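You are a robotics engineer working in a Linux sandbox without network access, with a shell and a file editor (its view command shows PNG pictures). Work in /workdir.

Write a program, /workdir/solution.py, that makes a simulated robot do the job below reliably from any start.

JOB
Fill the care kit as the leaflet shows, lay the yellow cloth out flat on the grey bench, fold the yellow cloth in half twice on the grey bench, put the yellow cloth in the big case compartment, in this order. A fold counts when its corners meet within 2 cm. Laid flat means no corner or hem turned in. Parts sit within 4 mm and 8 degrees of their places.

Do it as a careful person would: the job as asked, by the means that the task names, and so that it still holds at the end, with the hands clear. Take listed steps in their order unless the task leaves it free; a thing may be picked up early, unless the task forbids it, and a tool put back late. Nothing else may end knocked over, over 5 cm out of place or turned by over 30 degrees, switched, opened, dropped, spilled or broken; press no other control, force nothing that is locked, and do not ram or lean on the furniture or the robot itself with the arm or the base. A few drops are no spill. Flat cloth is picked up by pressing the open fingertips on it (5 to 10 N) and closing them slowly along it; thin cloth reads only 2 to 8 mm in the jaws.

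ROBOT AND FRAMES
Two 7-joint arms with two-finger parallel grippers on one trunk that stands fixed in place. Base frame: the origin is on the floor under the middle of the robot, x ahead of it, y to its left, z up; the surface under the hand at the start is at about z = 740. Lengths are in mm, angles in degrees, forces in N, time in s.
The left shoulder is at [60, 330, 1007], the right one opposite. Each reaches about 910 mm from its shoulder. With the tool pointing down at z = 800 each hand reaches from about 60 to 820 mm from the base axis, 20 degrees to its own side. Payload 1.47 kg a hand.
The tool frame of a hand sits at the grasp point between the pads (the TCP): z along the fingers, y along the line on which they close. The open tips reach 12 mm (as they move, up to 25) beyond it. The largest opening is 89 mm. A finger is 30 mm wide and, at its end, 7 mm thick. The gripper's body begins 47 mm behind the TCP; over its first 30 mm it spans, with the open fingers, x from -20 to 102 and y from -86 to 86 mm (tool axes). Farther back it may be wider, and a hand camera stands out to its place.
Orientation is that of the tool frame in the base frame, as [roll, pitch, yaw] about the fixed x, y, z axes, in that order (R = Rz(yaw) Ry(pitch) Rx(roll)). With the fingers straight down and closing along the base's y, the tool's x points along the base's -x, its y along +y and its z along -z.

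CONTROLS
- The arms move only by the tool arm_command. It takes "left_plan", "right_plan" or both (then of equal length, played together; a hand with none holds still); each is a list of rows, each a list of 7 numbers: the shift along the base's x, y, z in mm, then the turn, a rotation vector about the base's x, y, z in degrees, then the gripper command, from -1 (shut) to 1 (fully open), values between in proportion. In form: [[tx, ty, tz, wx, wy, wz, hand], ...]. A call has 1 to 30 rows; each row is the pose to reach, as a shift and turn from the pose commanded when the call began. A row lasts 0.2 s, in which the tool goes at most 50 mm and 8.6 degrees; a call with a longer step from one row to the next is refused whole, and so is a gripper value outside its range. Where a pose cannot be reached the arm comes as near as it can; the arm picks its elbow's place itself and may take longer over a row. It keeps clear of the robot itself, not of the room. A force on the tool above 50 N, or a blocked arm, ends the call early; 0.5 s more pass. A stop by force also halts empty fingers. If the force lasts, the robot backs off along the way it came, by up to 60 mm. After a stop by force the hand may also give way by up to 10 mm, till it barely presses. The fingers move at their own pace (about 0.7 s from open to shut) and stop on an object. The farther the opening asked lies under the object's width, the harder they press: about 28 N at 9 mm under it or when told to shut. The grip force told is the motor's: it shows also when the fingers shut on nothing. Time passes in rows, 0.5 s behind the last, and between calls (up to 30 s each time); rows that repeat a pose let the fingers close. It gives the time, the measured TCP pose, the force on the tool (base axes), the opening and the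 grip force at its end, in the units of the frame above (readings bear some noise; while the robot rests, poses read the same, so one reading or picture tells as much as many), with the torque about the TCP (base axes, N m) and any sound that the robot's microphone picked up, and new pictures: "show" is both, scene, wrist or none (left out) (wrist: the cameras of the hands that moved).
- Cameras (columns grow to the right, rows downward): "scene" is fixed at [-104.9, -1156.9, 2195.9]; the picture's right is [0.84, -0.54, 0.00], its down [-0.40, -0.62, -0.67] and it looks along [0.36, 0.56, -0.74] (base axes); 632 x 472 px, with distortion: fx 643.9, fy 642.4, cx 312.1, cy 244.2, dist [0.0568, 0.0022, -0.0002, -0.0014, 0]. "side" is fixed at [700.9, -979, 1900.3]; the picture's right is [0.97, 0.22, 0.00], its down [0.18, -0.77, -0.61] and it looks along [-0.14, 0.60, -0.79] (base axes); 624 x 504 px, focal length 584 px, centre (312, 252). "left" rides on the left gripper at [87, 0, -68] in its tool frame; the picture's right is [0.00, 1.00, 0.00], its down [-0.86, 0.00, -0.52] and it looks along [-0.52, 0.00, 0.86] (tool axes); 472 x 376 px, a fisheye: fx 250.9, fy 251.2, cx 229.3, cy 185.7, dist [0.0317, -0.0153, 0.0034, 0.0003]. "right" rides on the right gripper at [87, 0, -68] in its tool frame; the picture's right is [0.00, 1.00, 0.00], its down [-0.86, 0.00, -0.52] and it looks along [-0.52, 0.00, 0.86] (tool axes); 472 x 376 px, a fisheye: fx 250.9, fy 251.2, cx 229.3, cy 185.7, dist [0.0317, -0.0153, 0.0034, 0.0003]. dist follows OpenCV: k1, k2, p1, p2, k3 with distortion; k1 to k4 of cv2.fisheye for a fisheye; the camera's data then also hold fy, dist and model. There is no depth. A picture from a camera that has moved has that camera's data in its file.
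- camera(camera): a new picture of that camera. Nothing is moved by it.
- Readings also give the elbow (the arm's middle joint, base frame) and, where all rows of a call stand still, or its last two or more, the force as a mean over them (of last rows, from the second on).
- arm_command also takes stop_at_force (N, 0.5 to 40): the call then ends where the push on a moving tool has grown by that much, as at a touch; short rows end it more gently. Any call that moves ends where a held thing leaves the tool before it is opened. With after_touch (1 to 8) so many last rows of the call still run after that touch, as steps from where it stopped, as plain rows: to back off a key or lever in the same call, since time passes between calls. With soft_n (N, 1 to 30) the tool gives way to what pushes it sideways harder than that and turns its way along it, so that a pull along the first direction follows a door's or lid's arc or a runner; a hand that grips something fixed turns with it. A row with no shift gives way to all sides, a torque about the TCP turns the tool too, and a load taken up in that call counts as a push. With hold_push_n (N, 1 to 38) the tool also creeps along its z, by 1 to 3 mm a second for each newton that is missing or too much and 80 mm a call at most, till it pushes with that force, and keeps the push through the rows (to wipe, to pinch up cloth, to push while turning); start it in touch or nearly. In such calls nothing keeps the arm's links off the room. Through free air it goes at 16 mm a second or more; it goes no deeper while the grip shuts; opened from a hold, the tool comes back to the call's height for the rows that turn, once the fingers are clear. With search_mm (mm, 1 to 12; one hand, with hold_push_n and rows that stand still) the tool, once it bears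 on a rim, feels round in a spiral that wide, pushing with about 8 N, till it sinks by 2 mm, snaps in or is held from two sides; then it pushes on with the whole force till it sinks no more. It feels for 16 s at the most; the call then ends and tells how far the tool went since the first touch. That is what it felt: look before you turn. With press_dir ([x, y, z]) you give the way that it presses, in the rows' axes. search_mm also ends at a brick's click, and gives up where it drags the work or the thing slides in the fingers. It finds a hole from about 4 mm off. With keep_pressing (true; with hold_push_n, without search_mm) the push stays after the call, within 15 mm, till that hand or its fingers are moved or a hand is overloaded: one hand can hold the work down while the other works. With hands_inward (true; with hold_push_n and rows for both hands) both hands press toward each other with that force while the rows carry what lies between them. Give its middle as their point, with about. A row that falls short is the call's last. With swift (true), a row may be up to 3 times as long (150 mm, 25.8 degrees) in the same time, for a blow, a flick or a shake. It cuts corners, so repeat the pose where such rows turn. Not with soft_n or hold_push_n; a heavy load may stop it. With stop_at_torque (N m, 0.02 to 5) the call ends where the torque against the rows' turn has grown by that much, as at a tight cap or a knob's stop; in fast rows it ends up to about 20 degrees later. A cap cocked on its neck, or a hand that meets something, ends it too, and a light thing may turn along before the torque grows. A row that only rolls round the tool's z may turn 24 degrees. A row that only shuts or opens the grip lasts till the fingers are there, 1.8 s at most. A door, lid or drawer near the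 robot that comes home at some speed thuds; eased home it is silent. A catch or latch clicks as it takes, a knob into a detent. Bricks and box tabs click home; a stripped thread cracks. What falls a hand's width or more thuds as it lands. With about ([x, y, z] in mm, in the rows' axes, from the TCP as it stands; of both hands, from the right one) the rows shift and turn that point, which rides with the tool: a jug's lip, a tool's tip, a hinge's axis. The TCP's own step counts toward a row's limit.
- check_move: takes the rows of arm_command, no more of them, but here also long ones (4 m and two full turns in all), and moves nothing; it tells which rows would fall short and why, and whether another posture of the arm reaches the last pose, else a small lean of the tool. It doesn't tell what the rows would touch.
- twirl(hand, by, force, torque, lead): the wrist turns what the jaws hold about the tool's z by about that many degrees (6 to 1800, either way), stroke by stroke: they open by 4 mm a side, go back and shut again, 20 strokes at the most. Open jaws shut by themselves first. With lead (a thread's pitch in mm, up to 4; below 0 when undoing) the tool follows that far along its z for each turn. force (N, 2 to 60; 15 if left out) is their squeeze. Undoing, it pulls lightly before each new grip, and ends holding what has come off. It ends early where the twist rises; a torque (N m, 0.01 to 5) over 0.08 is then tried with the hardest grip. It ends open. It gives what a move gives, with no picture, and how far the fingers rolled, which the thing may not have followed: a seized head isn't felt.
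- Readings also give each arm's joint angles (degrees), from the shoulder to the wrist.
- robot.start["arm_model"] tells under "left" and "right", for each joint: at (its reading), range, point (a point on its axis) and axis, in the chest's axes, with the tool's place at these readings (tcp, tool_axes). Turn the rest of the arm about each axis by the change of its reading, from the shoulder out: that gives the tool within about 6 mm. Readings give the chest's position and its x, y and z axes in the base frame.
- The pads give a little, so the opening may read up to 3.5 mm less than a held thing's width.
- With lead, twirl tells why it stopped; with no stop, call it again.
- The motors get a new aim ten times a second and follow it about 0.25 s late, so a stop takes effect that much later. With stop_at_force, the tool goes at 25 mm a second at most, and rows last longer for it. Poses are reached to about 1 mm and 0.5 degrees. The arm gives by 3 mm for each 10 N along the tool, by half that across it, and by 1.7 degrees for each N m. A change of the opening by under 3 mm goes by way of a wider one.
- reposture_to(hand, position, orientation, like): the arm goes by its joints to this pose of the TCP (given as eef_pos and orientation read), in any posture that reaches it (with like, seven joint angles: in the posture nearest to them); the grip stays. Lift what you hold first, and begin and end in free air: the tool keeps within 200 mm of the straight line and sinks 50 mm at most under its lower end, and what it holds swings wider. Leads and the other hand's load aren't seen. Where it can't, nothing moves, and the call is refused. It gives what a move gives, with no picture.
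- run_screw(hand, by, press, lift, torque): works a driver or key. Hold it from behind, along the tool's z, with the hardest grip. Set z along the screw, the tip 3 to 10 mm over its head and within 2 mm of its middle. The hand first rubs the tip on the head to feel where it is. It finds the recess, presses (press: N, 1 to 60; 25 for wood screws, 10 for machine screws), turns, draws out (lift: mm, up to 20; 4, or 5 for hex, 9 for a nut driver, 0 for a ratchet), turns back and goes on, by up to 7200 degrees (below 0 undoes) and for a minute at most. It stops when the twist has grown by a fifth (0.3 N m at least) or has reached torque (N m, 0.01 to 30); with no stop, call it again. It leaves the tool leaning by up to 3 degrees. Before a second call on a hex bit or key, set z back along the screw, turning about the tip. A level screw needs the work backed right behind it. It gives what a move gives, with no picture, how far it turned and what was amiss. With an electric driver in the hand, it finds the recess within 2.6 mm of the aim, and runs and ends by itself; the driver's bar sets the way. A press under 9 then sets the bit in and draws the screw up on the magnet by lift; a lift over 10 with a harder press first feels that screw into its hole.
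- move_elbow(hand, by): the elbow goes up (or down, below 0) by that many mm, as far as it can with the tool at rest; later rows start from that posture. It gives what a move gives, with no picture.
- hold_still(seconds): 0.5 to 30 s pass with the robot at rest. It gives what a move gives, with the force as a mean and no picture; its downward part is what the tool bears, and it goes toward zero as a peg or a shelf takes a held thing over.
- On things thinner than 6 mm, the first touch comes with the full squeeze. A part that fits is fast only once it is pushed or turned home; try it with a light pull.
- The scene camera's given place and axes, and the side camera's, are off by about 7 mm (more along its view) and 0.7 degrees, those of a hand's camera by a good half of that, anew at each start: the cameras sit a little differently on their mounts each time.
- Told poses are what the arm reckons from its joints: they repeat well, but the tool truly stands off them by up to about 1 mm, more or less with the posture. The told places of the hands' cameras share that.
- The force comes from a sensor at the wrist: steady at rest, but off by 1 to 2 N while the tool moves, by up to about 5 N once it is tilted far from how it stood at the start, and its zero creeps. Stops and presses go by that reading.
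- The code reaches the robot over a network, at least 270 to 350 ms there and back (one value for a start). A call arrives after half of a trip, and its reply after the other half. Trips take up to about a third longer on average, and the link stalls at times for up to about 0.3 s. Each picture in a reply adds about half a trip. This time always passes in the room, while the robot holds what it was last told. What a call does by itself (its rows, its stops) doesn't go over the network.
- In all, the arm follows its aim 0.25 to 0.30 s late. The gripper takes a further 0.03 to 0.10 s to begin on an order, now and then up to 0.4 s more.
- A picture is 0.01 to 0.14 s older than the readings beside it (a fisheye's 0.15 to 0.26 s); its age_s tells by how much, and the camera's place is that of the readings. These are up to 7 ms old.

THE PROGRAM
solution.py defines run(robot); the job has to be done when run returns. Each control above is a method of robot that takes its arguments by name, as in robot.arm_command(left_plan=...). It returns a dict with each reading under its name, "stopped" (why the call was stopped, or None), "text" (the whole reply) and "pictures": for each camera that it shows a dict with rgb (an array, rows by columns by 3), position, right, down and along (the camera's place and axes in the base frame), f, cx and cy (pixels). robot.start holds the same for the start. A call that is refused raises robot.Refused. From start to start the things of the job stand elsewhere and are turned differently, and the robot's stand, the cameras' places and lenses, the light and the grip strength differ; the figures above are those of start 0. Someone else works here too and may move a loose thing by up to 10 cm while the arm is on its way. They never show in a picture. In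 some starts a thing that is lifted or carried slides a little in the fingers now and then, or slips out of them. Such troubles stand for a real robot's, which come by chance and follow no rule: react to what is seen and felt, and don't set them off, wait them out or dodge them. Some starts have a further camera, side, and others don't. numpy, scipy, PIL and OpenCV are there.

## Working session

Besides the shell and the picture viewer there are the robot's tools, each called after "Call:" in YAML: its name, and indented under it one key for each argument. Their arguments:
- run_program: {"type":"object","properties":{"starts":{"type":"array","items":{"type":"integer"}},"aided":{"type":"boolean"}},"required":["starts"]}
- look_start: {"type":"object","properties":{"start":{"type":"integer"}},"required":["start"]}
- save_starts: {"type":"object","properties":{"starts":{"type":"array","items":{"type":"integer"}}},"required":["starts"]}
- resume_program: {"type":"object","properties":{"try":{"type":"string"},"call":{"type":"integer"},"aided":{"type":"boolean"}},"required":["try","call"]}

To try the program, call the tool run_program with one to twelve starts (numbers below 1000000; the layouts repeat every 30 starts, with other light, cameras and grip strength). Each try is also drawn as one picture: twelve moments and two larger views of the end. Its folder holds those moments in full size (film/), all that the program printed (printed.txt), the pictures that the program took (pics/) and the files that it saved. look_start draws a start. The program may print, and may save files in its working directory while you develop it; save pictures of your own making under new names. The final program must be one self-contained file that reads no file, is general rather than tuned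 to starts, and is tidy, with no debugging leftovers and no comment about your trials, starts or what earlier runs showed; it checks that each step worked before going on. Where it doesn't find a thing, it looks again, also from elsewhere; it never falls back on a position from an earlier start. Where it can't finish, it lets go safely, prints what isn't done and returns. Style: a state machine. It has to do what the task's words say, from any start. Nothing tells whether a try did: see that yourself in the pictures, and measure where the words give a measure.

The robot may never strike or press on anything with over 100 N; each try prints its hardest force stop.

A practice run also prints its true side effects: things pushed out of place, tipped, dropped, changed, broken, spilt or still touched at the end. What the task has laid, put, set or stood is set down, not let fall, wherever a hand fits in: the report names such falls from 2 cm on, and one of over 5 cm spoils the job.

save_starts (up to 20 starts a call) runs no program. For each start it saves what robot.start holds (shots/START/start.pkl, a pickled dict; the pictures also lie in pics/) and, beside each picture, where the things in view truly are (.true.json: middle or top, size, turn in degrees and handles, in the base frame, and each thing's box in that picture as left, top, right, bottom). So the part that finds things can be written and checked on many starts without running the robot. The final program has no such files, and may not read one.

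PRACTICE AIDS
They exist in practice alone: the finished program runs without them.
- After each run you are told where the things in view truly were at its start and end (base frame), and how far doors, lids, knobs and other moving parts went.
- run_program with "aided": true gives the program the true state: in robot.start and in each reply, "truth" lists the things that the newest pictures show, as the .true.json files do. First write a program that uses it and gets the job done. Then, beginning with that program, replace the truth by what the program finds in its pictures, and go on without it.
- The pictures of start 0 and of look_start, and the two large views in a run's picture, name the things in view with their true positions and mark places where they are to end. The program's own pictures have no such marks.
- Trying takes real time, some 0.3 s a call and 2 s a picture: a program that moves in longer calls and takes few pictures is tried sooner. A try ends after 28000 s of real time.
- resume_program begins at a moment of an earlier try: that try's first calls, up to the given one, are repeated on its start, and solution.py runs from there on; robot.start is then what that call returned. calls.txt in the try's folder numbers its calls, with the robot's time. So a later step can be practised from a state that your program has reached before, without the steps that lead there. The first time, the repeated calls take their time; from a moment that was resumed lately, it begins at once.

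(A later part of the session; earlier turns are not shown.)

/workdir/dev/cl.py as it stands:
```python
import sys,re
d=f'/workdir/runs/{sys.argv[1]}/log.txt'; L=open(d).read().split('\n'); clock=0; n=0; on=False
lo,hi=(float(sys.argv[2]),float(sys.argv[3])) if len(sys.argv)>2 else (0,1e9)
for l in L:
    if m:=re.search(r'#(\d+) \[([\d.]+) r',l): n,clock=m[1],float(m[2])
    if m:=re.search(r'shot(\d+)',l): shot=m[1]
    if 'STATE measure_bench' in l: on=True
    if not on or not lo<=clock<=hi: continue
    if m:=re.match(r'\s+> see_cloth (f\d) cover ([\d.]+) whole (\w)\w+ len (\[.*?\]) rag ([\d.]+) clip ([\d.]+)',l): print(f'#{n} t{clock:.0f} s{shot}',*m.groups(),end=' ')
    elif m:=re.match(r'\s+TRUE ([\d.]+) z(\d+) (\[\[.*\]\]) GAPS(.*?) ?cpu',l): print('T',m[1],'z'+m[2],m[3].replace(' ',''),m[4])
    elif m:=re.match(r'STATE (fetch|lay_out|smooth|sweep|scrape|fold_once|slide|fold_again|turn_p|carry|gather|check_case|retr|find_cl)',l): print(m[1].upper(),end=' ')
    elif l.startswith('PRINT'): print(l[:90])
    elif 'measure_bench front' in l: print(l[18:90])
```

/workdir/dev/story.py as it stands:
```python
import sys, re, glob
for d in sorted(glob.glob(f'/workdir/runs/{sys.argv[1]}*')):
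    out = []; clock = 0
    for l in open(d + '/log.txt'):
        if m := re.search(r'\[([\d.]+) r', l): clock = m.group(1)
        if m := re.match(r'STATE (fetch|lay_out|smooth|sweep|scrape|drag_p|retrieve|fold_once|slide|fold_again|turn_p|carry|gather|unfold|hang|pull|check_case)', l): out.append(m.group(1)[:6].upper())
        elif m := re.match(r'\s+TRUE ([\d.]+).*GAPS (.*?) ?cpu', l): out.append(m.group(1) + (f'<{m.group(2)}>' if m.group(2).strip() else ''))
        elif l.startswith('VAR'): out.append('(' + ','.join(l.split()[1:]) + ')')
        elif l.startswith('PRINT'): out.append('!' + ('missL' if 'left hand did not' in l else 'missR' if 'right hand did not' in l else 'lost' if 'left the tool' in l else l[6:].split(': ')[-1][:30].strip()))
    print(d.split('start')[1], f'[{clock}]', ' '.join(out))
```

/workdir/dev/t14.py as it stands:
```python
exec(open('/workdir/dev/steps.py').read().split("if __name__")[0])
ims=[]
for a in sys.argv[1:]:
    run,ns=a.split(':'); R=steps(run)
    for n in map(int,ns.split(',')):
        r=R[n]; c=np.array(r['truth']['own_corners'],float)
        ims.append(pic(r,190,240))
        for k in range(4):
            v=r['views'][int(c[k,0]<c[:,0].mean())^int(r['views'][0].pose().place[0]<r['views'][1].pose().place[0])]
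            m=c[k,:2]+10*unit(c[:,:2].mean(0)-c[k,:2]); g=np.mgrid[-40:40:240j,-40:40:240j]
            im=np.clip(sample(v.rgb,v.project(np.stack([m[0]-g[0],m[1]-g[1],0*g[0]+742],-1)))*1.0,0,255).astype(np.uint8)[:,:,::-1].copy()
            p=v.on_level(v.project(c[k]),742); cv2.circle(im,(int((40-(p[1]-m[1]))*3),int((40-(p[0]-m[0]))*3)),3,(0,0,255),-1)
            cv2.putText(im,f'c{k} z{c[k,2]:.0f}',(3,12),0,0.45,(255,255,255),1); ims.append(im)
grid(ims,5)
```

Call:
run_program:
  starts: [60,61,64,66,67,69,71,72,75,76,79,80]
  aided: true

```text
start 60: the program ran to its end; ended at 658 s after 294 calls; force stops 0; side effects: none; picture: runs/050_start60/film.png
truly, at the start (base frame, mm): wax tin middle [499.0, -196.0, 760.0], turned 71.0 degrees; round sponge middle [502.0, -604.0, 761.0], turned -96.0 degrees; oil bottle middle [573.0, -247.0, 790.0], turned 93.0 degrees; grease tub middle [509.0, -367.0, 770.0], turned 22.0 degrees; paint bottle middle [597.0, -495.0, 777.0], turned 13.0 degrees; saddle brush middle [669.0, -324.0, 756.0], turned -92.0 degrees; yellow cloth middle [426.0, 172.0, 757.0], its own corners [[300.0, 163.0, 742.0], [403.0, 167.0, 741.0], [568.0, 226.0, 741.0], [397.0, 110.0, 741.0]], 26% lying open; grey bench top [585.0, -200.0, 740.0], turned -90.0 degrees; big case compartment top [343.0, -337.0, 757.0], turned -90.0 degrees; care kit work board middle [415.0, -400.0, 746.0], turned -90.0 degrees; care kit case middle [343.0, -400.0, 767.0], turned -90.0 degrees; care kit leaflet middle [777.0, -414.0, 873.0], turned -95.0 degrees
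truly, at the end (base frame, mm): wax tin middle [280.0, -528.0, 783.0], turned -138.0 degrees; round sponge middle [351.0, -530.0, 785.0], turned -50.0 degrees; oil bottle middle [411.0, -530.0, 808.0], turned -25.0 degrees; grease tub middle [509.0, -367.0, 770.0], turned 22.0 degrees; paint bottle middle [597.0, -495.0, 777.0], turned 13.0 degrees; saddle brush middle [669.0, -360.0, 755.0], turned -94.0 degrees; yellow cloth middle [426.0, 172.0, 757.0], its own corners [[300.0, 163.0, 742.0], [403.0, 167.0, 741.0], [568.0, 226.0, 741.0], [397.0, 110.0, 741.0]], 26% lying open; grey bench top [585.0, -200.0, 740.0], turned -90.0 degrees; big case compartment top [343.0, -337.0, 757.0], turned -90.0 degrees; care kit case middle [343.0, -400.0, 767.0], turned -90.0 degrees; care kit work board middle [415.0, -400.0, 746.0], turned -90.0 degrees; care kit leaflet middle [777.0, -414.0, 873.0], turned -95.0 degrees

start 61: the program ran to its end; ended at 790 s after 326 calls; force stops 0; side effects: none; picture: runs/050_start61/film.png
truly, at the start (base frame, mm): wax tin middle [666.0, -120.0, 765.0], turned 135.0 degrees; round sponge middle [628.0, -495.0, 763.0], turned -73.0 degrees; oil bottle middle [732.0, -401.0, 773.0], turned 121.0 degrees; grease tub middle [589.0, -260.0, 770.0], turned -153.0 degrees; paint bottle middle [686.0, -326.0, 777.0], turned -105.0 degrees; saddle brush middle [673.0, -247.0, 768.0], turned 124.0 degrees; yellow cloth middle [558.0, 265.0, 755.0], its own corners [[452.0, 201.0, 741.0], [540.0, 261.0, 741.0], [669.0, 381.0, 741.0], [609.0, 181.0, 741.0]], 27% lying open; grey bench top [685.0, -100.0, 740.0], turned -90.0 degrees; big case compartment top [443.0, -237.0, 757.0], turned -90.0 degrees;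 care kit case middle [443.0, -300.0, 767.0], turned -90.0 degrees
truly, at the end (base frame, mm): wax tin middle [380.0, -427.0, 783.0], turned 125.0 degrees; round sponge middle [451.0, -430.0, 785.0], turned -21.0 degrees; oil bottle middle [511.0, -429.0, 808.0], turned -154.0 degrees; grease tub middle [474.0, -369.0, 788.0], turned -145.0 degrees; paint bottle middle [522.0, -372.0, 795.0], turned -158.0 degrees; saddle brush middle [395.0, -366.0, 786.0], turned 180.0 degrees; yellow cloth middle [448.0, -232.0, 760.0], its own corners [[519.0, -155.0, 759.0], [522.0, -164.0, 760.0], [525.0, -163.0, 761.0], [519.0, -154.0, 758.0]], 27% lying open; grey bench top [685.0, -100.0, 740.0], turned -90.0 degrees; big case compartment top [443.0, -237.0, 757.0], turned -90.0 degrees; care kit work board middle [515.0, -300.0, 746.0], turned -90.0 degrees; care kit case middle [443.0, -300.0, 767.0], turned -90.0 degrees; care kit leaflet middle [840.0, -306.0, 873.0], turned -89.0 degrees

start 64: the program ran to its end; ended at 655 s after 279 calls; force stops 0; side effects: none; picture: runs/050_start64/film.png
truly, at the start (base frame, mm): wax tin middle [552.0, -156.0, 762.0], turned 34.0 degrees; round sponge middle [491.0, -241.0, 767.0], turned -101.0 degrees; oil bottle middle [591.0, -254.0, 790.0], turned -176.0 degrees; grease tub middle [487.0, -371.0, 770.0], turned -72.0 degrees; paint bottle middle [551.0, -482.0, 777.0], turned -5.0 degrees; saddle brush middle [537.0, -560.0, 764.0], turned -109.0 degrees; yellow cloth middle [502.0, 257.0, 758.0], its own corners [[388.0, 267.0, 741.0], [478.0, 241.0, 745.0], [630.0, 297.0, 741.0], [515.0, 183.0, 741.0]], 22% lying open; grey bench top [585.0, -150.0, 740.0], turned -90.0 degrees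; big case compartment top [343.0, -287.0, 757.0], turned -90.0 degrees; care kit work board middle [415.0, -350.0, 746.0], turned -90.0 degrees; care kit case middle [343.0, -350.0, 767.0], turned -90.0 degrees
truly, at the end (base frame, mm): wax tin middle [280.0, -478.0, 783.0], turned -55.0 degrees; round sponge middle [351.0, -479.0, 785.0], turned -116.0 degrees; oil bottle middle [411.0, -480.0, 808.0], turned 101.0 degrees; grease tub middle [373.0, -418.0, 788.0], turned -68.0 degrees; paint bottle middle [423.0, -422.0, 795.0], turned 12.0 degrees; saddle brush middle [297.0, -416.0, 786.0], turned 0.0 degrees; yellow cloth middle [347.0, -285.0, 760.0], its own corners [[414.0, -206.0, 758.0], [425.0, -215.0, 762.0], [420.0, -209.0, 758.0], [417.0, -209.0, 758.0]], 26% lying open; grey bench top [585.0, -150.0, 740.0], turned -90.0 degrees; big case compartment top [343.0, -287.0, 757.0], turned -90.0 degrees; care kit work board middle [415.0, -350.0, 746.0], turned -90.0 degrees; care kit case middle [343.0, -350.0, 767.0], turned -90.0 degrees; care kit leaflet middle [761.0, -368.0, 873.0], turned -87.0 degrees

start 66: the program ran to its end; ended at 746 s after 296 calls; force stops 0; side effects: none; picture: runs/050_start66/film.png
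truly, at the start (base frame, mm): wax tin middle [528.0, -167.0, 765.0], turned 108.0 degrees; round sponge middle [522.0, -251.0, 767.0], turned -178.0 degrees; oil bottle middle [486.0, -462.0, 790.0], turned 59.0 degrees; grease tub middle [581.0, -248.0, 770.0], turned 63.0 degrees; paint bottle middle [591.0, -313.0, 777.0], turned -32.0 degrees; saddle brush middle [577.0, -424.0, 768.0], turned -14.0 degrees; yellow cloth middle [458.0, 273.0, 758.0], its own corners [[339.0, 258.0, 741.0], [446.0, 262.0, 741.0], [582.0, 349.0, 741.0], [474.0, 198.0, 741.0]], 24% lying open; grey bench top [585.0, -150.0, 740.0], turned -90.0 degrees; big case compartment top [343.0, -287.0, 757.0], turned -90.0 degrees; care kit work board middle [415.0, -350.0, 746.0], turned -90.0 degrees; care kit case middle [343.0, -350.0, 767.0], turned -90.0 degrees; care kit leaflet middle [774.0, -333.0, 873.0], turned -95.0 degrees
truly, at the end (base frame, mm): wax tin middle [280.0, -478.0, 783.0], turned 20.0 degrees; round sponge middle [352.0, -480.0, 785.0], turned 167.0 degrees; oil bottle middle [411.0, -480.0, 808.0], turned 47.0 degrees; grease tub middle [375.0, -419.0, 788.0], turned 108.0 degrees; paint bottle middle [422.0, -422.0, 795.0], turned -107.0 degrees; saddle brush middle [296.0, -416.0, 786.0], turned 0.0 degrees; yellow cloth middle [346.0, -282.0, 760.0], its own corners [[423.0, -220.0, 770.0], [426.0, -208.0, 760.0], [417.0, -205.0, 758.0], [388.0, -211.0, 758.0]], 27% lying open; grey bench top [585.0, -150.0, 740.0], turned -90.0 degrees; big case compartment top [343.0, -287.0, 757.0], turned -90.0 degrees; care kit work board middle [415.0, -350.0, 746.0], turned -90.0 degrees; care kit case middle [343.0, -350.0, 767.0], turned -90.0 degrees; care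 kit leaflet middle [774.0, -333.0, 873.0], turned -95.0 degrees

start 67: the program ran to its end; ended at 615 s after 257 calls; force stops 0; side effects: none; picture: runs/050_start67/film.png
truly, at the start (base frame, mm): wax tin middle [564.0, -39.0, 759.0], turned 12.0 degrees; round sponge middle [565.0, -371.0, 767.0], turned 161.0 degrees; oil bottle middle [481.0, -455.0, 778.0], turned -127.0 degrees; grease tub middle [588.0, -116.0, 770.0], turned -105.0 degrees; paint bottle middle [540.0, -480.0, 765.0], turned 92.0 degrees; saddle brush middle [511.0, -278.0, 768.0], turned -175.0 degrees; yellow cloth middle [430.0, 346.0, 759.0], its own corners [[313.0, 317.0, 741.0], [405.0, 340.0, 741.0], [533.0, 431.0, 741.0], [502.0, 311.0, 741.0]], 20% lying open; grey bench top [585.0, -50.0, 740.0], turned -90.0 degrees; big case compartment top [343.0, -187.0, 757.0], turned -90.0 degrees; care kit case middle [343.0, -250.0, 767.0], turned -90.0 degrees; care kit work board middle [415.0, -250.0, 746.0], turned -90.0 degrees
truly, at the end (base frame, mm): wax tin middle [282.0, -376.0, 783.0], turned 167.0 degrees; round sponge middle [351.0, -379.0, 785.0], turned 57.0 degrees; oil bottle middle [411.0, -380.0, 808.0], turned -43.0 degrees; grease tub middle [375.0, -318.0, 788.0], turned -100.0 degrees; paint bottle middle [422.0, -322.0, 795.0], turned 119.0 degrees; saddle brush middle [297.0, -316.0, 786.0], turned -179.0 degrees; yellow cloth middle [347.0, -187.0, 761.0], its own corners [[418.0, -117.0, 758.0], [423.0, -114.0, 760.0], [426.0, -118.0, 760.0], [418.0, -116.0, 757.0]], 26% lying open; grey bench top [585.0, -50.0, 740.0], turned -90.0 degrees; big case compartment top [343.0, -187.0, 757.0], turned -90.0 degrees; care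 kit work board middle [415.0, -250.0, 746.0], turned -90.0 degrees; care kit case middle [343.0, -250.0, 767.0], turned -90.0 degrees; care kit leaflet middle [752.0, -229.0, 873.0], turned -92.0 degrees

start 69: the program ran to its end; ended at 1052 s after 404 calls; force stops 0; side effects: none; picture: runs/050_start69/film.png
truly, at the start (base frame, mm): wax tin middle [549.0, -387.0, 765.0], turned -22.0 degrees; round sponge middle [619.0, -302.0, 767.0], turned -78.0 degrees; oil bottle middle [648.0, -451.0, 790.0], turned -96.0 degrees; grease tub middle [544.0, -314.0, 770.0], turned -149.0 degrees; paint bottle middle [568.0, -518.0, 777.0], turned 32.0 degrees; saddle brush middle [576.0, -134.0, 763.0], turned 50.0 degrees; yellow cloth middle [486.0, 220.0, 761.0], its own corners [[377.0, 167.0, 743.0], [468.0, 201.0, 740.0], [579.0, 331.0, 741.0], [498.0, 148.0, 741.0]], 26% lying open; grey bench top [635.0, -150.0, 740.0], turned -90.0 degrees; big case compartment top [393.0, -287.0, 757.0], turned -90.0 degrees; care kit case middle [393.0, -350.0, 767.0], turned -90.0 degrees; care kit work board middle [465.0, -350.0, 746.0], turned -90.0 degrees
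truly, at the end (base frame, mm): wax tin middle [331.0, -477.0, 783.0], turned 11.0 degrees; round sponge middle [401.0, -480.0, 785.0], turned -96.0 degrees; oil bottle middle [462.0, -480.0, 808.0], turned -104.0 degrees; grease tub middle [425.0, -418.0, 788.0], turned -74.0 degrees; paint bottle middle [473.0, -423.0, 795.0], turned 67.0 degrees; saddle brush middle [347.0, -416.0, 786.0], turned 0.0 degrees; yellow cloth middle [445.0, 354.0, 751.0], its own corners [[587.0, 459.0, 741.0], [453.0, 205.0, 741.0], [282.0, 446.0, 741.0], [477.0, 408.0, 741.0]], 50% lying open; grey bench top [635.0, -150.0, 740.0], turned -90.0 degrees; big case compartment top [394.0, -287.0, 757.0], turned -90.0 degrees

start 71: the program ran to its end; ended at 700 s after 295 calls; force stops 0; side effects: none; picture: runs/050_start71/film.png
truly, at the start (base frame, mm): wax tin middle [635.0, -101.0, 765.0], turned -99.0 degrees; round sponge middle [637.0, -28.0, 755.0], turned -13.0 degrees; oil bottle middle [627.0, -465.0, 778.0], turned 98.0 degrees; grease tub middle [672.0, -386.0, 770.0], turned 10.0 degrees; paint bottle middle [627.0, -252.0, 777.0], turned 63.0 degrees; saddle brush middle [677.0, -288.0, 768.0], turned 96.0 degrees; yellow cloth middle [595.0, 377.0, 755.0], its own corners [[483.0, 390.0, 741.0], [571.0, 375.0, 740.0], [724.0, 424.0, 741.0], [580.0, 282.0, 741.0]], 27% lying open; grey bench top [685.0, -50.0, 740.0], turned -90.0 degrees; big case compartment top [443.0, -187.0, 757.0], turned -90.0 degrees; care kit case middle [443.0, -250.0, 767.0], turned -90.0 degrees
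truly, at the end (base frame, mm): wax tin middle [380.0, -377.0, 783.0], turned -80.0 degrees; round sponge middle [452.0, -380.0, 785.0], turned -131.0 degrees; oil bottle middle [512.0, -380.0, 808.0], turned 75.0 degrees; grease tub middle [475.0, -318.0, 788.0], turned -52.0 degrees; paint bottle middle [522.0, -321.0, 795.0], turned 178.0 degrees; saddle brush middle [397.0, -315.0, 786.0], turned -179.0 degrees; yellow cloth middle [446.0, -180.0, 760.0], its own corners [[524.0, -106.0, 760.0], [526.0, -122.0, 761.0], [491.0, -106.0, 763.0], [522.0, -110.0, 758.0]], 26% lying open; grey bench top [685.0, -50.0, 740.0], turned -90.0 degrees; big case compartment top [443.0, -187.0, 757.0], turned -90.0 degrees; care kit work board middle [515.0, -250.0, 746.0], turned -90.0 degrees; care kit case middle [443.0, -250.0, 767.0], turned -90.0 degrees; care kit leaflet middle [864.0, -220.0, 873.0], turned -86.0 degrees

start 72: the program ran to its end; ended at 553 s after 228 calls; force stops 0; side effects: none; picture: runs/050_start72/film.png
truly, at the start (base frame, mm): wax tin middle [606.0, -134.0, 765.0], turned 7.0 degrees; round sponge middle [580.0, -456.0, 760.0], turned 163.0 degrees; oil bottle middle [536.0, -247.0, 790.0], turned -133.0 degrees; grease tub middle [537.0, -192.0, 770.0], turned 89.0 degrees; paint bottle middle [668.0, -384.0, 765.0], turned -93.0 degrees; saddle brush middle [623.0, -250.0, 768.0], turned -90.0 degrees; yellow cloth middle [521.0, 290.0, 759.0], its own corners [[396.0, 292.0, 743.0], [503.0, 299.0, 741.0], [674.0, 318.0, 741.0], [466.0, 239.0, 746.0]], 27% lying open; grey bench top [635.0, -50.0, 740.0], turned -90.0 degrees; big case compartment top [393.0, -187.0, 757.0], turned -90.0 degrees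; care kit case middle [393.0, -250.0, 767.0], turned -90.0 degrees; care kit work board middle [465.0, -250.0, 746.0], turned -90.0 degrees
truly, at the end (base frame, mm): wax tin middle [330.0, -377.0, 783.0], turned -75.0 degrees; round sponge middle [401.0, -381.0, 785.0], turned -142.0 degrees; oil bottle middle [461.0, -380.0, 808.0], turned 104.0 degrees; grease tub middle [424.0, -317.0, 788.0], turned 83.0 degrees; paint bottle middle [473.0, -321.0, 795.0], turned -110.0 degrees; saddle brush middle [346.0, -315.0, 786.0], turned 0.0 degrees; yellow cloth middle [398.0, -183.0, 760.0], its own corners [[470.0, -102.0, 758.0], [471.0, -113.0, 760.0], [476.0, -114.0, 760.0], [470.0, -110.0, 758.0]], 27% lying open; grey bench top [635.0, -50.0, 740.0], turned -90.0 degrees; big case compartment top [393.0, -187.0, 757.0], turned -90.0 degrees; care kit work board middle [465.0, -250.0, 746.0], turned -90.0 degrees; care kit case middle [393.0, -250.0, 767.0], turned -90.0 degrees; care kit leaflet middle [825.0, -250.0, 873.0], turned -85.0 degrees

start 75: the program ran to its end; ended at 566 s after 244 calls; force stops 0; side effects: none; picture: runs/050_start75/film.png
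truly, at the start (base frame, mm): wax tin middle [648.0, -136.0, 753.0], turned 67.0 degrees; round sponge middle [663.0, -469.0, 767.0], turned 135.0 degrees; oil bottle middle [594.0, -528.0, 790.0], turned -20.0 degrees; grease tub middle [687.0, -566.0, 758.0], turned 1.0 degrees; paint bottle middle [695.0, -403.0, 777.0], turned 61.0 degrees; saddle brush middle [644.0, -306.0, 768.0], turned 167.0 degrees; yellow cloth middle [590.0, 276.0, 756.0], its own corners [[471.0, 251.0, 741.0], [564.0, 263.0, 741.0], [694.0, 371.0, 741.0], [620.0, 192.0, 741.0]], 24% lying open; grey bench top [685.0, -150.0, 740.0], turned -90.0 degrees; big case compartment top [443.0, -287.0, 757.0], turned -90.0 degrees; care kit case middle [443.0, -350.0, 767.0], turned -90.0 degrees
truly, at the end (base frame, mm): wax tin middle [382.0, -476.0, 783.0], turned -147.0 degrees; round sponge middle [451.0, -480.0, 785.0], turned 28.0 degrees; oil bottle middle [511.0, -480.0, 808.0], turned 73.0 degrees; grease tub middle [472.0, -418.0, 788.0], turned 94.0 degrees; paint bottle middle [523.0, -421.0, 795.0], turned -124.0 degrees; saddle brush middle [396.0, -416.0, 786.0], turned -180.0 degrees; yellow cloth middle [447.0, -286.0, 761.0], its own corners [[519.0, -213.0, 759.0], [517.0, -210.0, 759.0], [523.0, -210.0, 760.0], [518.0, -218.0, 758.0]], 26% lying open; grey bench top [685.0, -150.0, 740.0], turned -90.0 degrees; big case compartment top [443.0, -287.0, 757.0], turned -90.0 degrees; care kit work board middle [515.0, -350.0, 746.0], turned -90.0 degrees; care kit case middle [443.0, -350.0, 767.0], turned -90.0 degrees; care kit leaflet middle [873.0, -320.0, 873.0], turned -81.0 degrees

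start 76: the program ran to its end; ended at 568 s after 238 calls; force stops 0; side effects: none; picture: runs/050_start76/film.png
truly, at the start (base frame, mm): wax tin middle [547.0, -180.0, 765.0], turned 94.0 degrees; round sponge middle [505.0, -310.0, 767.0], turned -90.0 degrees; oil bottle middle [574.0, -448.0, 790.0], turned 82.0 degrees; grease tub middle [493.0, -370.0, 770.0], turned -25.0 degrees; paint bottle middle [502.0, -507.0, 777.0], turned 165.0 degrees; saddle brush middle [599.0, -291.0, 768.0], turned -79.0 degrees; yellow cloth middle [484.0, 216.0, 760.0], its own corners [[381.0, 152.0, 741.0], [468.0, 211.0, 740.0], [572.0, 340.0, 741.0], [494.0, 154.0, 741.0]], 27% lying open; grey bench top [585.0, -150.0, 740.0], turned -90.0 degrees; big case compartment top [343.0, -287.0, 757.0], turned -90.0 degrees; care kit work board middle [415.0, -350.0, 746.0], turned -90.0 degrees; care kit case middle [343.0, -350.0, 767.0], turned -90.0 degrees; care kit leaflet middle [744.0, -346.0, 873.0], turned -90.0 degrees
truly, at the end (base frame, mm): wax tin middle [281.0, -477.0, 783.0], turned 24.0 degrees; round sponge middle [350.0, -481.0, 785.0], turned -56.0 degrees; oil bottle middle [412.0, -480.0, 808.0], turned 9.0 degrees; grease tub middle [372.0, -418.0, 788.0], turned -7.0 degrees; paint bottle middle [423.0, -422.0, 795.0], turned 156.0 degrees; saddle brush middle [295.0, -416.0, 786.0], turned -180.0 degrees; yellow cloth middle [350.0, -288.0, 761.0], its own corners [[422.0, -215.0, 759.0], [424.0, -216.0, 761.0], [428.0, -217.0, 761.0], [422.0, -216.0, 758.0]], 26% lying open; grey bench top [585.0, -150.0, 740.0], turned -90.0 degrees; big case compartment top [343.0, -287.0, 757.0], turned -90.0 degrees; care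 kit work board middle [415.0, -350.0, 746.0], turned -90.0 degrees; care kit case middle [343.0, -350.0, 767.0], turned -90.0 degrees; care kit leaflet middle [744.0, -346.0, 873.0], turned -90.0 degrees

start 79: the program ran to its end; ended at 564 s after 235 calls; force stops 0; side effects: none; picture: runs/050_start79/film.png
truly, at the start (base frame, mm): wax tin middle [584.0, -144.0, 765.0], turned -56.0 degrees; round sponge middle [500.0, -148.0, 767.0], turned 120.0 degrees; oil bottle middle [598.0, -476.0, 778.0], turned -40.0 degrees; grease tub middle [511.0, -33.0, 758.0], turned 94.0 degrees; paint bottle middle [548.0, -339.0, 777.0], turned -58.0 degrees; saddle brush middle [573.0, -250.0, 768.0], turned -90.0 degrees; yellow cloth middle [487.0, 308.0, 760.0], its own corners [[376.0, 277.0, 741.0], [467.0, 297.0, 741.0], [626.0, 398.0, 741.0], [470.0, 259.0, 751.0]], 26% lying open; grey bench top [585.0, -50.0, 740.0], turned -90.0 degrees; big case compartment top [343.0, -187.0, 757.0], turned -90.0 degrees; care kit case middle [343.0, -250.0, 767.0], turned -90.0 degrees; care kit work board middle [415.0, -250.0, 746.0], turned -90.0 degrees
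truly, at the end (base frame, mm): wax tin middle [280.0, -378.0, 783.0], turned 32.0 degrees; round sponge middle [351.0, -379.0, 785.0], turned 97.0 degrees; oil bottle middle [410.0, -380.0, 808.0], turned 53.0 degrees; grease tub middle [372.0, -318.0, 788.0], turned 104.0 degrees; paint bottle middle [423.0, -322.0, 795.0], turned 40.0 degrees; saddle brush middle [296.0, -316.0, 786.0], turned -180.0 degrees; yellow cloth middle [346.0, -185.0, 760.0], its own corners [[415.0, -106.0, 759.0], [418.0, -114.0, 760.0], [423.0, -113.0, 761.0], [415.0, -109.0, 758.0]], 26% lying open; grey bench top [585.0, -50.0, 740.0], turned -90.0 degrees; big case compartment top [343.0, -187.0, 757.0], turned -90.0 degrees; care kit work board middle [415.0, -250.0, 746.0], turned -90.0 degrees; care kit case middle [343.0, -250.0, 767.0], turned -90.0 degrees; care kit leaflet middle [782.0, -236.0, 873.0], turned -97.0 degrees

start 80: the program ran to its end; ended at 665 s after 274 calls; force stops 0; side effects: none; picture: runs/050_start80/film.png
truly, at the start (base frame, mm): wax tin middle [551.0, -145.0, 765.0], turned 41.0 degrees; round sponge middle [648.0, -159.0, 767.0], turned -23.0 degrees; oil bottle middle [708.0, -380.0, 755.0], turned -99.0 degrees; grease tub middle [550.0, -290.0, 770.0], turned -90.0 degrees; paint bottle middle [590.0, -379.0, 777.0], turned 33.0 degrees; saddle brush middle [634.0, -475.0, 755.0], turned 179.0 degrees; yellow cloth middle [576.0, 307.0, 758.0], its own corners [[466.0, 282.0, 741.0], [554.0, 315.0, 741.0], [694.0, 396.0, 741.0], [618.0, 220.0, 741.0]], 26% lying open; grey bench top [635.0, -50.0, 740.0], turned -90.0 degrees; big case compartment top [393.0, -187.0, 757.0], turned -90.0 degrees; care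 kit case middle [393.0, -250.0, 767.0], turned -90.0 degrees; care kit work board middle [465.0, -250.0, 746.0], turned -90.0 degrees
truly, at the end (base frame, mm): wax tin middle [330.0, -377.0, 783.0], turned 41.0 degrees; round sponge middle [401.0, -380.0, 785.0], turned -121.0 degrees; oil bottle middle [461.0, -379.0, 808.0], turned -56.0 degrees; grease tub middle [424.0, -318.0, 788.0], turned -146.0 degrees; paint bottle middle [472.0, -323.0, 795.0], turned -42.0 degrees; saddle brush middle [346.0, -315.0, 786.0], turned 0.0 degrees; yellow cloth middle [398.0, -184.0, 760.0], its own corners [[470.0, -112.0, 758.0], [468.0, -106.0, 758.0], [472.0, -105.0, 759.0], [471.0, -120.0, 757.0]], 27% lying open; grey bench top [635.0, -50.0, 740.0], turned -90.0 degrees; big case compartment top [393.0, -187.0, 757.0], turned -90.0 degrees; care kit work board middle [465.0, -250.0, 746.0], turned -90.0 degrees; care kit case middle [393.0, -250.0, 767.0], turned -90.0 degrees; care kit leaflet middle [831.0, -268.0, 873.0], turned -84.0 degrees
```

```bash
cd /workdir; python3 dev/story.py 050 | cut -c1-1000; grep -n "PRINT\|STATE\|find_parts\|choose_move" runs/050_start60/log.txt | cut -c1-250 | tail -62 | head -36
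```

```text
60 [657.8] !the wax tin is no longer where DRAG_P !lost DRAG_P !no grip fits the saddle brush DRAG_P !no grip fits the saddle brush DRAG_P !no grip fits the saddle brush DRAG_P !no grip fits the saddle brush DRAG_P !no grip fits the saddle brush DRAG_P !no grip fits the saddle brush DRAG_P !no grip fits the saddle brush DRAG_P !no grip fits the saddle brush !seating the saddle brush, seat
61 [789.0] !lost !the right hand fell short 0.27 LAY_OU !missL 0.29 FETCH 0.61 LAY_OU 0.98 SMOOTH 1.0 FOLD_O 0.5<03:3 12:3> SLIDE 0.49<03:3 12:4> SLIDE FOLD_A 0.26<03:3 12:2 01:3 23:7 02:4 13:6> TURN_P 0.26<03:5 12:2 01:4 23:10 02:6 13:9> TURN_P CARRY CHECK_ 0.27<03:1 12:3 01:9 23:11 02:10 13:10> !The job is done.
64 [654.7] !the fingers met something abov 0.22 LAY_OU 0.6 LAY_OU 0.81 LAY_OU 0.97 SMOOTH 0.98 FOLD_O 0.52<03:5 12:3> SLIDE 0.49<03:5 12:5> SLIDE FOLD_A 0.26<03:4 12:7 01:9 23:3 02:3 13:6> TURN_P 0.26<03:6 12:8 01:13 23:3 02:6 13:7> TURN_P CARRY CHECK_ 0.26<03:4 12:8 01:14 23:3 02:6 13:10> !The job is done.
66 [744.9] 0.24 LAY_OU 0.35 LAY_OU 0.34 LAY_OU 0.59 LAY_OU 0.61 LAY_OU 0.67 LAY_OU 0.98 FOLD_O 0.51<01:30 23:31> SLIDE 0.5<01:32 23:30> SLIDE FOLD_A 0.26<03:32 12:5 01:19 23:30 02:19 13:35> TURN_P 0.26<03:37 12:16 01:24 23:29 02:34 13:38> TURN_P CARRY CHECK_ 0.27<03:38 12:9 01:15 23:29 02:20 13:38> !The job is done.
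67 [614.8] 0.2 FETCH 0.38 LAY_OU 0.55 LAY_OU 0.97 SMOOTH 1.0 FOLD_O 0.53<03:1 12:2> SLIDE 0.49<03:1 12:2> SLIDE FOLD_A 0.25<03:1 12:19 01:7 23:23 02:23 13:9> TURN_P 0.26<03:1 12:5 01:7 23:6 02:5 13:8> TURN_P CARRY CHECK_ 0.26<03:1 12:5 01:6 23:8 02:8 13:6> !The job is done.
69 [1043.3] 0.26 LAY_OU 0.45 LAY_OU 0.86 SMOOTH 0.91 SMOOTH 0.91 SMOOTH 0.93 LAY_OU 0.89 SMOOTH 0.87 SMOOTH 0.9 LAY_OU 0.96 SWEEP 0.96 SCRAPE 0.47 FETCH 0.36 LAY_OU 0.8 SMOOTH 0.98 SWEEP 0.98 SCRAPE 0.44 LAY_OU 0.98 SWEEP 0.98 SCRAPE 0.56 LAY_OU 0.95 SWEEP 0.95 SCRAPE 0.5 LAY_OU !CRASH Traceback (most recent c
71 [699.0] 0.27 FETCH 0.65 LAY_OU 0.87 LAY_OU 0.92 SMOOTH 0.9 SMOOTH 0.95 SMOOTH 0.94 SMOOTH 0.94 LAY_OU 1.0 FOLD_O 0.5<01:7 23:31> SLIDE 0.5<01:7 23:30> SLIDE FOLD_A 0.25<03:6 12:41 01:15 23:31 02:32 13:11> TURN_P 0.25<03:6 12:37 01:15 23:31 02:31 13:11> TURN_P CARRY CHECK_ 0.26<03:4 12:38 01:16 23:31 02:33 13:13> !The job is done.
72 [551.7] 0.27 FETCH 0.53 LAY_OU 0.94 SMOOTH 0.99 FOLD_O 0.52<03:10 12:9> SLIDE 0.52<03:10 12:7> SLIDE FOLD_A 0.26<03:9 12:8 01:9 23:4 02:8 13:5> TURN_P 0.27<03:12 12:7 01:9 23:10 02:9 13:10> TURN_P CARRY CHECK_ 0.27<03:8 12:5 01:11 23:7 02:13 13:3> !The job is done.
75 [565.6] 0.24 FETCH 0.65 LAY_OU 0.98 FOLD_O 0.5<03:8 12:7> SLIDE 0.51<03:8 12:7> SLIDE FOLD_A 0.26<03:4 12:8 01:13 23:12 02:8 13:15> TURN_P 0.25<03:4 12:10 01:12 23:12 02:8 13:13> TURN_P CARRY CHECK_ 0.26<03:5 12:6 01:3 23:9 02:5 13:8> !The job is done.
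76 [567.7] 0.27 LAY_OU 0.42<13:43> LAY_OU 0.95 SMOOTH 0.99 FOLD_O 0.52<03:4 12:8> SLIDE 0.49<03:4 12:9> SLIDE FOLD_A 0.25<03:4 12:5 01:5 23:5 02:2 13:8> TURN_P 0.26<03:3 12:4 01:6 23:8 02:7 13:7> TURN_P CARRY CHECK_ 0.26<03:1 12:4 01:3 23:6 02:6 13:3> !The job is done.
79 [563.8] 0.26<13:39> LAY_OU 0.44 LAY_OU 0.96 SMOOTH 0.98 FOLD_O 0.52<03:3 12:8> SLIDE 0.49<03:3 12:9> SLIDE FOLD_A 0.26<03:4 12:5 01:3 23:5 02:4 13:2> TURN_P 0.26<03:3 12:5 01:6 23:9 02:8 13:6> TURN_P CARRY CHECK_ 0.26<03:3 12:5 01:8 23:9 02:10 13:6> !The job is done.
80 [664.2] 0.26 FETCH 0.62 LAY_OU 0.98 FOLD_O 0.53<03:11 12:9> SLIDE 0.5<03:10 12:12> SLIDE FOLD_A 0.26<03:10 12:14 01:19 23:19 02:9 13:24> TURN_P 0.25<03:9 12:9 01:16 23:19 02:10 13:22> TURN_P 0.25<03:9 12:9 01:15 23:19 02:10 13:22> TURN_P CARRY CHECK_ 0.27<03:8 12:4 01:6 23:15 02:7 13:14> !The job is done.
297:STATE choose_move
298:   > choose_move saddle brush 0 grip [-28.  -0. -21.] pitch 180 open 43 from [ 630.4 -369.4  756.5] t180 [88.  0. -0.] to [430.   0. 930.] [-180.   -0.   45.] cpu0.0
299:STATE drag_part
300:PRINT drag_part: no grip fits the saddle brush
301:STATE recover
302:STATE recover_kit
305:STATE find_case
315:STATE find_parts
325:   > find_parts ['saddle brush [ 668.2 -360.4  753.4] t83 TRUE [669.0, -360.0, 755.0] t83', 'grease tub [ 508.6 -366.8  770. ] t0 TRUE [509.0, -367.0, 770.0] t0', 'paint bottle [ 596.7 -495.2  774.4] t1 TRUE [597.0, -495.0, 777.0] t0'] cpu1.8
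326:STATE choose_move
327:   > choose_move saddle brush 0 grip [-28.  -0. -21.] pitch 180 open 43 from [ 630.4 -369.4  756.5] t180 [88.  0. -0.] to [430.   0. 930.] [-180.   -0.   45.] cpu0.0
328:STATE drag_part
329:PRINT drag_part: no grip fits the saddle brush
330:STATE recover
331:STATE recover_kit
334:STATE find_case
344:STATE find_parts
354:   > find_parts ['saddle brush [ 668.1 -360.3  753.4] t83 TRUE [669.0, -360.0, 755.0] t83', 'grease tub [ 508.3 -367.1  770. ] t0 TRUE [509.0, -367.0, 770.0] t0', 'paint bottle [ 596.5 -495.2  777. ] t0 TRUE [597.0, -495.0, 777.0] t0'] cpu1.8
355:STATE choose_move
356:   > choose_move saddle brush 0 grip [-28.  -0. -21.] pitch 180 open 43 from [ 630.4 -369.4  756.5] t180 [88.  0. -0.] to [430.   0. 930.] [-180.   -0.   45.] cpu0.0
357:STATE drag_part
358:PRINT drag_part: no grip fits the saddle brush
359:STATE recover
360:STATE recover_kit
363:STATE find_case
373:STATE find_parts
383:   > find_parts ['saddle brush [ 668.2 -360.1  753.5] t83 TRUE [669.0, -360.0, 755.0] t83', 'grease tub [ 508.5 -367.3  770. ] t0 TRUE [509.0, -367.0, 770.0] t0', 'paint bottle [ 596.8 -495.1  774.6] t1 TRUE [597.0, -495.0, 777.0] t0'] cpu1.7
384:STATE choose_move
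385:   > choose_move saddle brush 0 grip [-28.  -0. -21.] pitch 180 open 43 from [ 630.4 -369.4  756.5] t180 [88.  0. -0.] to [430.   0. 930.] [-180.   -0.   45.] cpu0.0
386:STATE drag_part
387:PRINT drag_part: no grip fits the saddle brush
388:STATE recover
389:STATE recover_kit
392:STATE find_case
402:STATE find_parts
412:   > find_parts ['saddle brush [ 668.1 -360.3  753.4] t83 TRUE [669.0, -360.0, 755.0] t83', 'grease tub [ 508.6 -367.2  770. ] t0 TRUE [509.0, -367.0, 770.0] t0', 'paint bottle [ 596.6 -495.2  777. ] t0 TRUE [597.0, -495.0, 777.0] t0'] cpu1.7
```

```bash
cd /workdir; python3 dev/cl.py 050_start66 480 620 | cut -c1-230; python3 dev/cl.py 050_start71 480 580 | cut -c1-230; python3 dev/cl.py 050_start69 | cut -c1-200; cat dev/steps.py
```

```text
#203 t500 s47 f0 0.65 T [314, 14, 384, 245] 94.1 18.8 T 0.67 z767 [[318,178,741],[308,-51,741],[626,-68,741],[564,25,742]]  
LAY_OUT #221 t550 s49 f0 0.96 T [305, 309, 305, 307] 5.8 5.9 T 0.98 z749 [[619,219,741],[312,225,741],[309,-86,741],[618,-87,746]]  
FOLD_ONCE #239 t589 s52 f1 0.48 T [153, 307, 150, 311] 3.9 3.5 T 0.51 z748 [[315,225,741],[285,230,741],[284,-87,741],[314,-79,741]]  01:30 23:31
SLIDE #248 t610 s55 f1 0.47 T [148, 310, 152, 308] 4.0 4.8 T 0.5 z749 [[304,509,724],[275,523,728],[263,210,741],[293,215,741]]  01:32 23:30
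SLIDE FOLD_AGAIN 
#223 t506 s55 f0 0.98 T [309, 309, 309, 311] 3.3 7.7 T 1.0 z747 [[358,326,741],[672,335,741],[681,21,741],[368,18,741]]  
FOLD_ONCE #239 t554 s58 f1 0.49 T [152, 311, 156, 310] 4.0 6.4 T 0.5 z756 [[320,330,742],[317,323,741],[348,14,750],[319,21,741]]  01:7 23:31
SLIDE #249 t575 s61 f1 0.48 T [150, 308, 157, 309] 6.7 8.3 T 0.5 z756 [[311,623,728],[308,617,730],[338,309,750],[310,317,741]]  01:7 23:30
SLIDE FOLD_AGAIN 
 front 238.0 brink 493.4 zone [484.  69.] case [ 392.5 -350.6  782. ] mo
FIND_CL #116 t248 s37 f0 0.25 T [123, 296, 156, 241] 50.8 77.6 T 0.26 z800 [[377,167,743],[468,201,740],[579,331,741],[498,148,741]]  
LAY_OUT #133 t295 s39 f0 0.43 T [261, 138, 208, 338] 37.9 45.1 T 0.45 z768 [[298,-108,741],[503,-2,750],[326,217,741],[539,54,741]]  
LAY_OUT #150 t343 s41 f0 0.84 T [300, 271, 281, 316] 20.6 35.1 T 0.86 z758 [[646,-42,741],[414,-42,744],[290,191,741],[571,203,742]]  
SMOOTH #160 t366 s43 f0 0.90 T [291, 292, 305, 307] 8.7 30.6 T 0.91 z751 [[671,-12,741],[421,-49,743],[315,189,741],[589,240,743]]  
SMOOTH #170 t389 s45 f0 0.90 T [297, 296, 301, 304] 6.9 30.9 T 0.91 z753 [[676,15,741],[428,-38,743],[312,200,741],[586,264,741]]  
SMOOTH #180 t414 s47 f0 0.91 T [292, 301, 313, 298] 9.3 28.3 T 0.93 z749 [[684,-1,741],[428,-38,743],[314,200,741],[581,262,741]]  
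LAY_OUT #197 t462 s49 f0 0.88 T [308, 315, 308, 257] 10.3 35.8 T 0.89 z763 [[641,-80,744],[383,-62,741],[372,204,741],[606,198,741]]  
SMOOTH #207 t490 s51 f0 0.86 T [283, 306, 313, 265] 9.0 26.5 T 0.87 z762 [[637,-97,741],[379,-50,741],[355,211,741],[586,183,741]]  
SMOOTH #217 t514 s53 f0 0.88 T [283, 302, 307, 289] 11.2 27.5 T 0.9 z757 [[631,-46,742],[377,-19,741],[355,238,741],[607,231,741]]  
LAY_OUT #234 t566 s55 f0 0.94 T [305, 312, 305, 301] 5.4 29.7 T 0.96 z753 [[644,-78,741],[383,-29,741],[353,243,741],[642,204,741]]  
SWEEP #240 t587 s57 f0 0.94 T [305, 312, 304, 302] 5.1 30.5 T 0.96 z749 [[644,-78,741],[382,-27,741],[353,243,741],[642,204,741]]  
SCRAPE #258 t638 s61 f0 0.45 T [302, 146, 250, 255] 44.7 40.9 T 0.47 z783 [[248,402,741],[491,465,741],[394,413,741],[437,197,741]]  
FETCH #270 t666 s63 f0 0.34 T [245, 183, 220, 191] 14.6 43.4 T 0.36 z785 [[401,96,741],[352,307,741],[377,211,741],[559,125,747]]  
LAY_OUT #287 t720 s65 f0 0.79 T [276, 296, 291, 258] 19.2 23.7 T 0.8 z765 [[304,-69,741],[337,201,741],[632,185,747],[553,-80,746]]  
SMOOTH #297 t749 s67 f0 0.97 T [309, 311, 310, 302] 7.8 21.3 T 0.98 z753 [[302,-90,741],[336,211,741],[643,173,748],[585,-105,743]]  
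SWEEP #305 t774 s69 f0 0.96 T [310, 311, 310, 302] 8.3 22.3 T 0.98 z753 [[302,-90,741],[336,211,741],[643,173,748],[585,-105,743]]  
SCRAPE #319 t818 s71 f0 0.42 T [209, 242, 283, 257] 12.4 135.3 T 0.44 z783 [[628,389,741],[402,212,741],[532,380,743],[445,469,741]]  
LAY_OUT #338 t866 s73 f0 0.95 T [299, 309, 308, 307] 8.2 21.8 T 0.98 z751 [[639,223,741],[638,-80,741],[325,-86,741],[357,194,741]]  
SWEEP #343 t882 s75 f0 0.96 T [299, 310, 309, 307] 9.7 22.1 T 0.98 z751 [[639,223,741],[638,-80,741],[325,-86,741],[357,194,741]]  
SCRAPE #360 t926 s79 f0 0.54 T [168, 277, 357, 236] 32.5 51.5 T 0.56 z793 [[629,431,741],[429,199,741],[283,459,741],[421,449,741]]  
LAY_OUT #378 t977 s81 f0 0.95 T [308, 310, 306, 297] 5.1 19.3 T 0.95 z752 [[633,-89,741],[322,-75,741],[326,222,741],[608,192,741]]  
SWEEP #384 t998 s83 f0 0.95 T [298, 308, 309, 306] 5.0 21.6 T 0.95 z750 [[633,-89,741],[322,-75,741],[326,222,741],[604,192,741]]  
SCRAPE #403 t1043 s87 f0 0.48 T [235, 228, 237, 324] 53.0 81.2 T 0.5 z790 [[587,459,741],[453,205,741],[282,446,741],[477,408,741]]  
LAY_OUT PRINT CRASH Traceback (most recent call last):
exec(open('/workdir/dev/env.py').read())
import re
def steps(run):
    """one record per look at the cloth, with the action that followed"""
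    d = f'/workdir/runs/{run}'; S = pickle.load(open(d + '/shots.pkl', 'rb')); cam = Camera(); out = []; shots = []
    for s in S:
        if s['name'] == 'left' and 'left_eef_pos' in s['readings'] and s['readings']['clock'] > 1 and cam.gain is None: view_of(s, cam)
    for l in open(d + '/log.txt'):
        if m := re.search(r'shot(\d+)', l): shots.append(int(m.group(1)))
        if m := re.search(r'> measure_bench.*mount (\[.*\])', l): cam.mount = np.array(eval(m.group(1)))
        if '> see_cloth' in l and 'NONE' not in l:
            t = [t for t in S[shots[-1]]['truth'] if t['name'] == 'yellow cloth']
            if t: out.append(dict(run=run, n=len(out), views=[view_of(S[k], cam) for k in shots[-2:]], truth=t[0], line=l, act='', spots={}, w={}, calls=[], msg=''))
        elif out:
            r = out[-1]
            if m := re.match(r'STATE (fetch|lay_out|smooth|sweep|scrape|fold_once|slide|fold_again|turn_p|carry|gather|pull|hang|shake)', l): r['act'] = m.group(1)
            if l.startswith('PRINT'): r['msg'] += l[6:].strip()
            hs = re.findall(r'([LR]) (\[[^\]]*\]) y(-?\d+) j7 -?\d+ w([\d.]+)', l)
            if hs and r['act']:
                hs = {h: (np.array(eval(p)), float(y), float(w)) for h, p, y, w in hs}; r['calls'].append(hs)
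                if not r['spots'] and all(p[2] < 772 for p, y, w in hs.values()): r['spots'] = hs; r['k'] = len(r['calls'])
                if r['spots'] and len(r['calls']) == r['k'] + 2: r['w'] = {h: v[2] for h, v in hs.items()}
    return out
def pic(r, half=205, n=230, k=1, tips=None):
    v, t = r['views'][k], r['truth']; c = np.array(t['own_corners'], float); q = np.vstack([c[:, :2], np.array(t['corners'])[:, :2]]); m = (q.min(0) + q.max(0)) / 2; g = np.mgrid[-half:half:n * 1j, -half:half:n * 1j]
    im = np.clip(sample(v.rgb, v.project(np.stack([m[0] - g[0], m[1] - g[1], 0 * g[0] + 742], -1))), 0, 255).astype(np.uint8)[:, :, ::-1].copy()
    px = lambda p: (int((half - (p[1] - m[1])) * n / 2 / half), int((half - (p[0] - m[0])) * n / 2 / half))
    for p in c: cv2.circle(im, px(v.on_level(v.project(p), 742)), 2, (0, 0, 255), -1)
    for x, y, z, me in tips if tips is not None else re.findall(r'\((-?\d+),(-?\d+),(\d+)\):([\d.]+)', r['line']):
        p = vec(float(x), float(y))
        if float(me) > 0.1: cv2.circle(im, px(p), 4, (255, 0, 0), 1); cv2.putText(im, f'{float(me)*100:.0f}', np.add(px(p + 20 * unit(p - m)), (-7, 4)), 0, 0.36, (0, 255, 0), 1)
    for h, (p, y, w) in r['spots'].items():
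        for s in (-1, 1): cv2.line(im, px(p[:2] + s * (w / 2 + 3) * toward(y + 90) - 15 * toward(y)), px(p[:2] + s * (w / 2 + 3) * toward(y + 90) + 15 * toward(y)), (0, 0, 0) if r['w'].get(h, 9) > 0.9 else (255, 0, 255), 2)
    cv2.putText(im, f"{r['run'][9:]}.{r['n']} {t['lies_open']} {r['act'][:6]} {list(r['w'].values())}", (3, 11), 0, 0.4, (255, 255, 255), 1)
    return im
def runs(prefix): return [os.path.basename(d) for d in sorted(glob.glob(f'/workdir/runs/{prefix}*'))]
if __name__ == '__main__':
    R = [r for run in sum((runs(p) for p in sys.argv[1].split(',')), []) for r in steps(run)]
    grid([pic(r) for r in R if eval(sys.argv[2])][:int(sys.argv[3])], 7)
```

```bash
cd /workdir; python3 dev/t14.py 050_start69:9,10,14,17,20 050_start71:8,9
```

```text
(no output)
```

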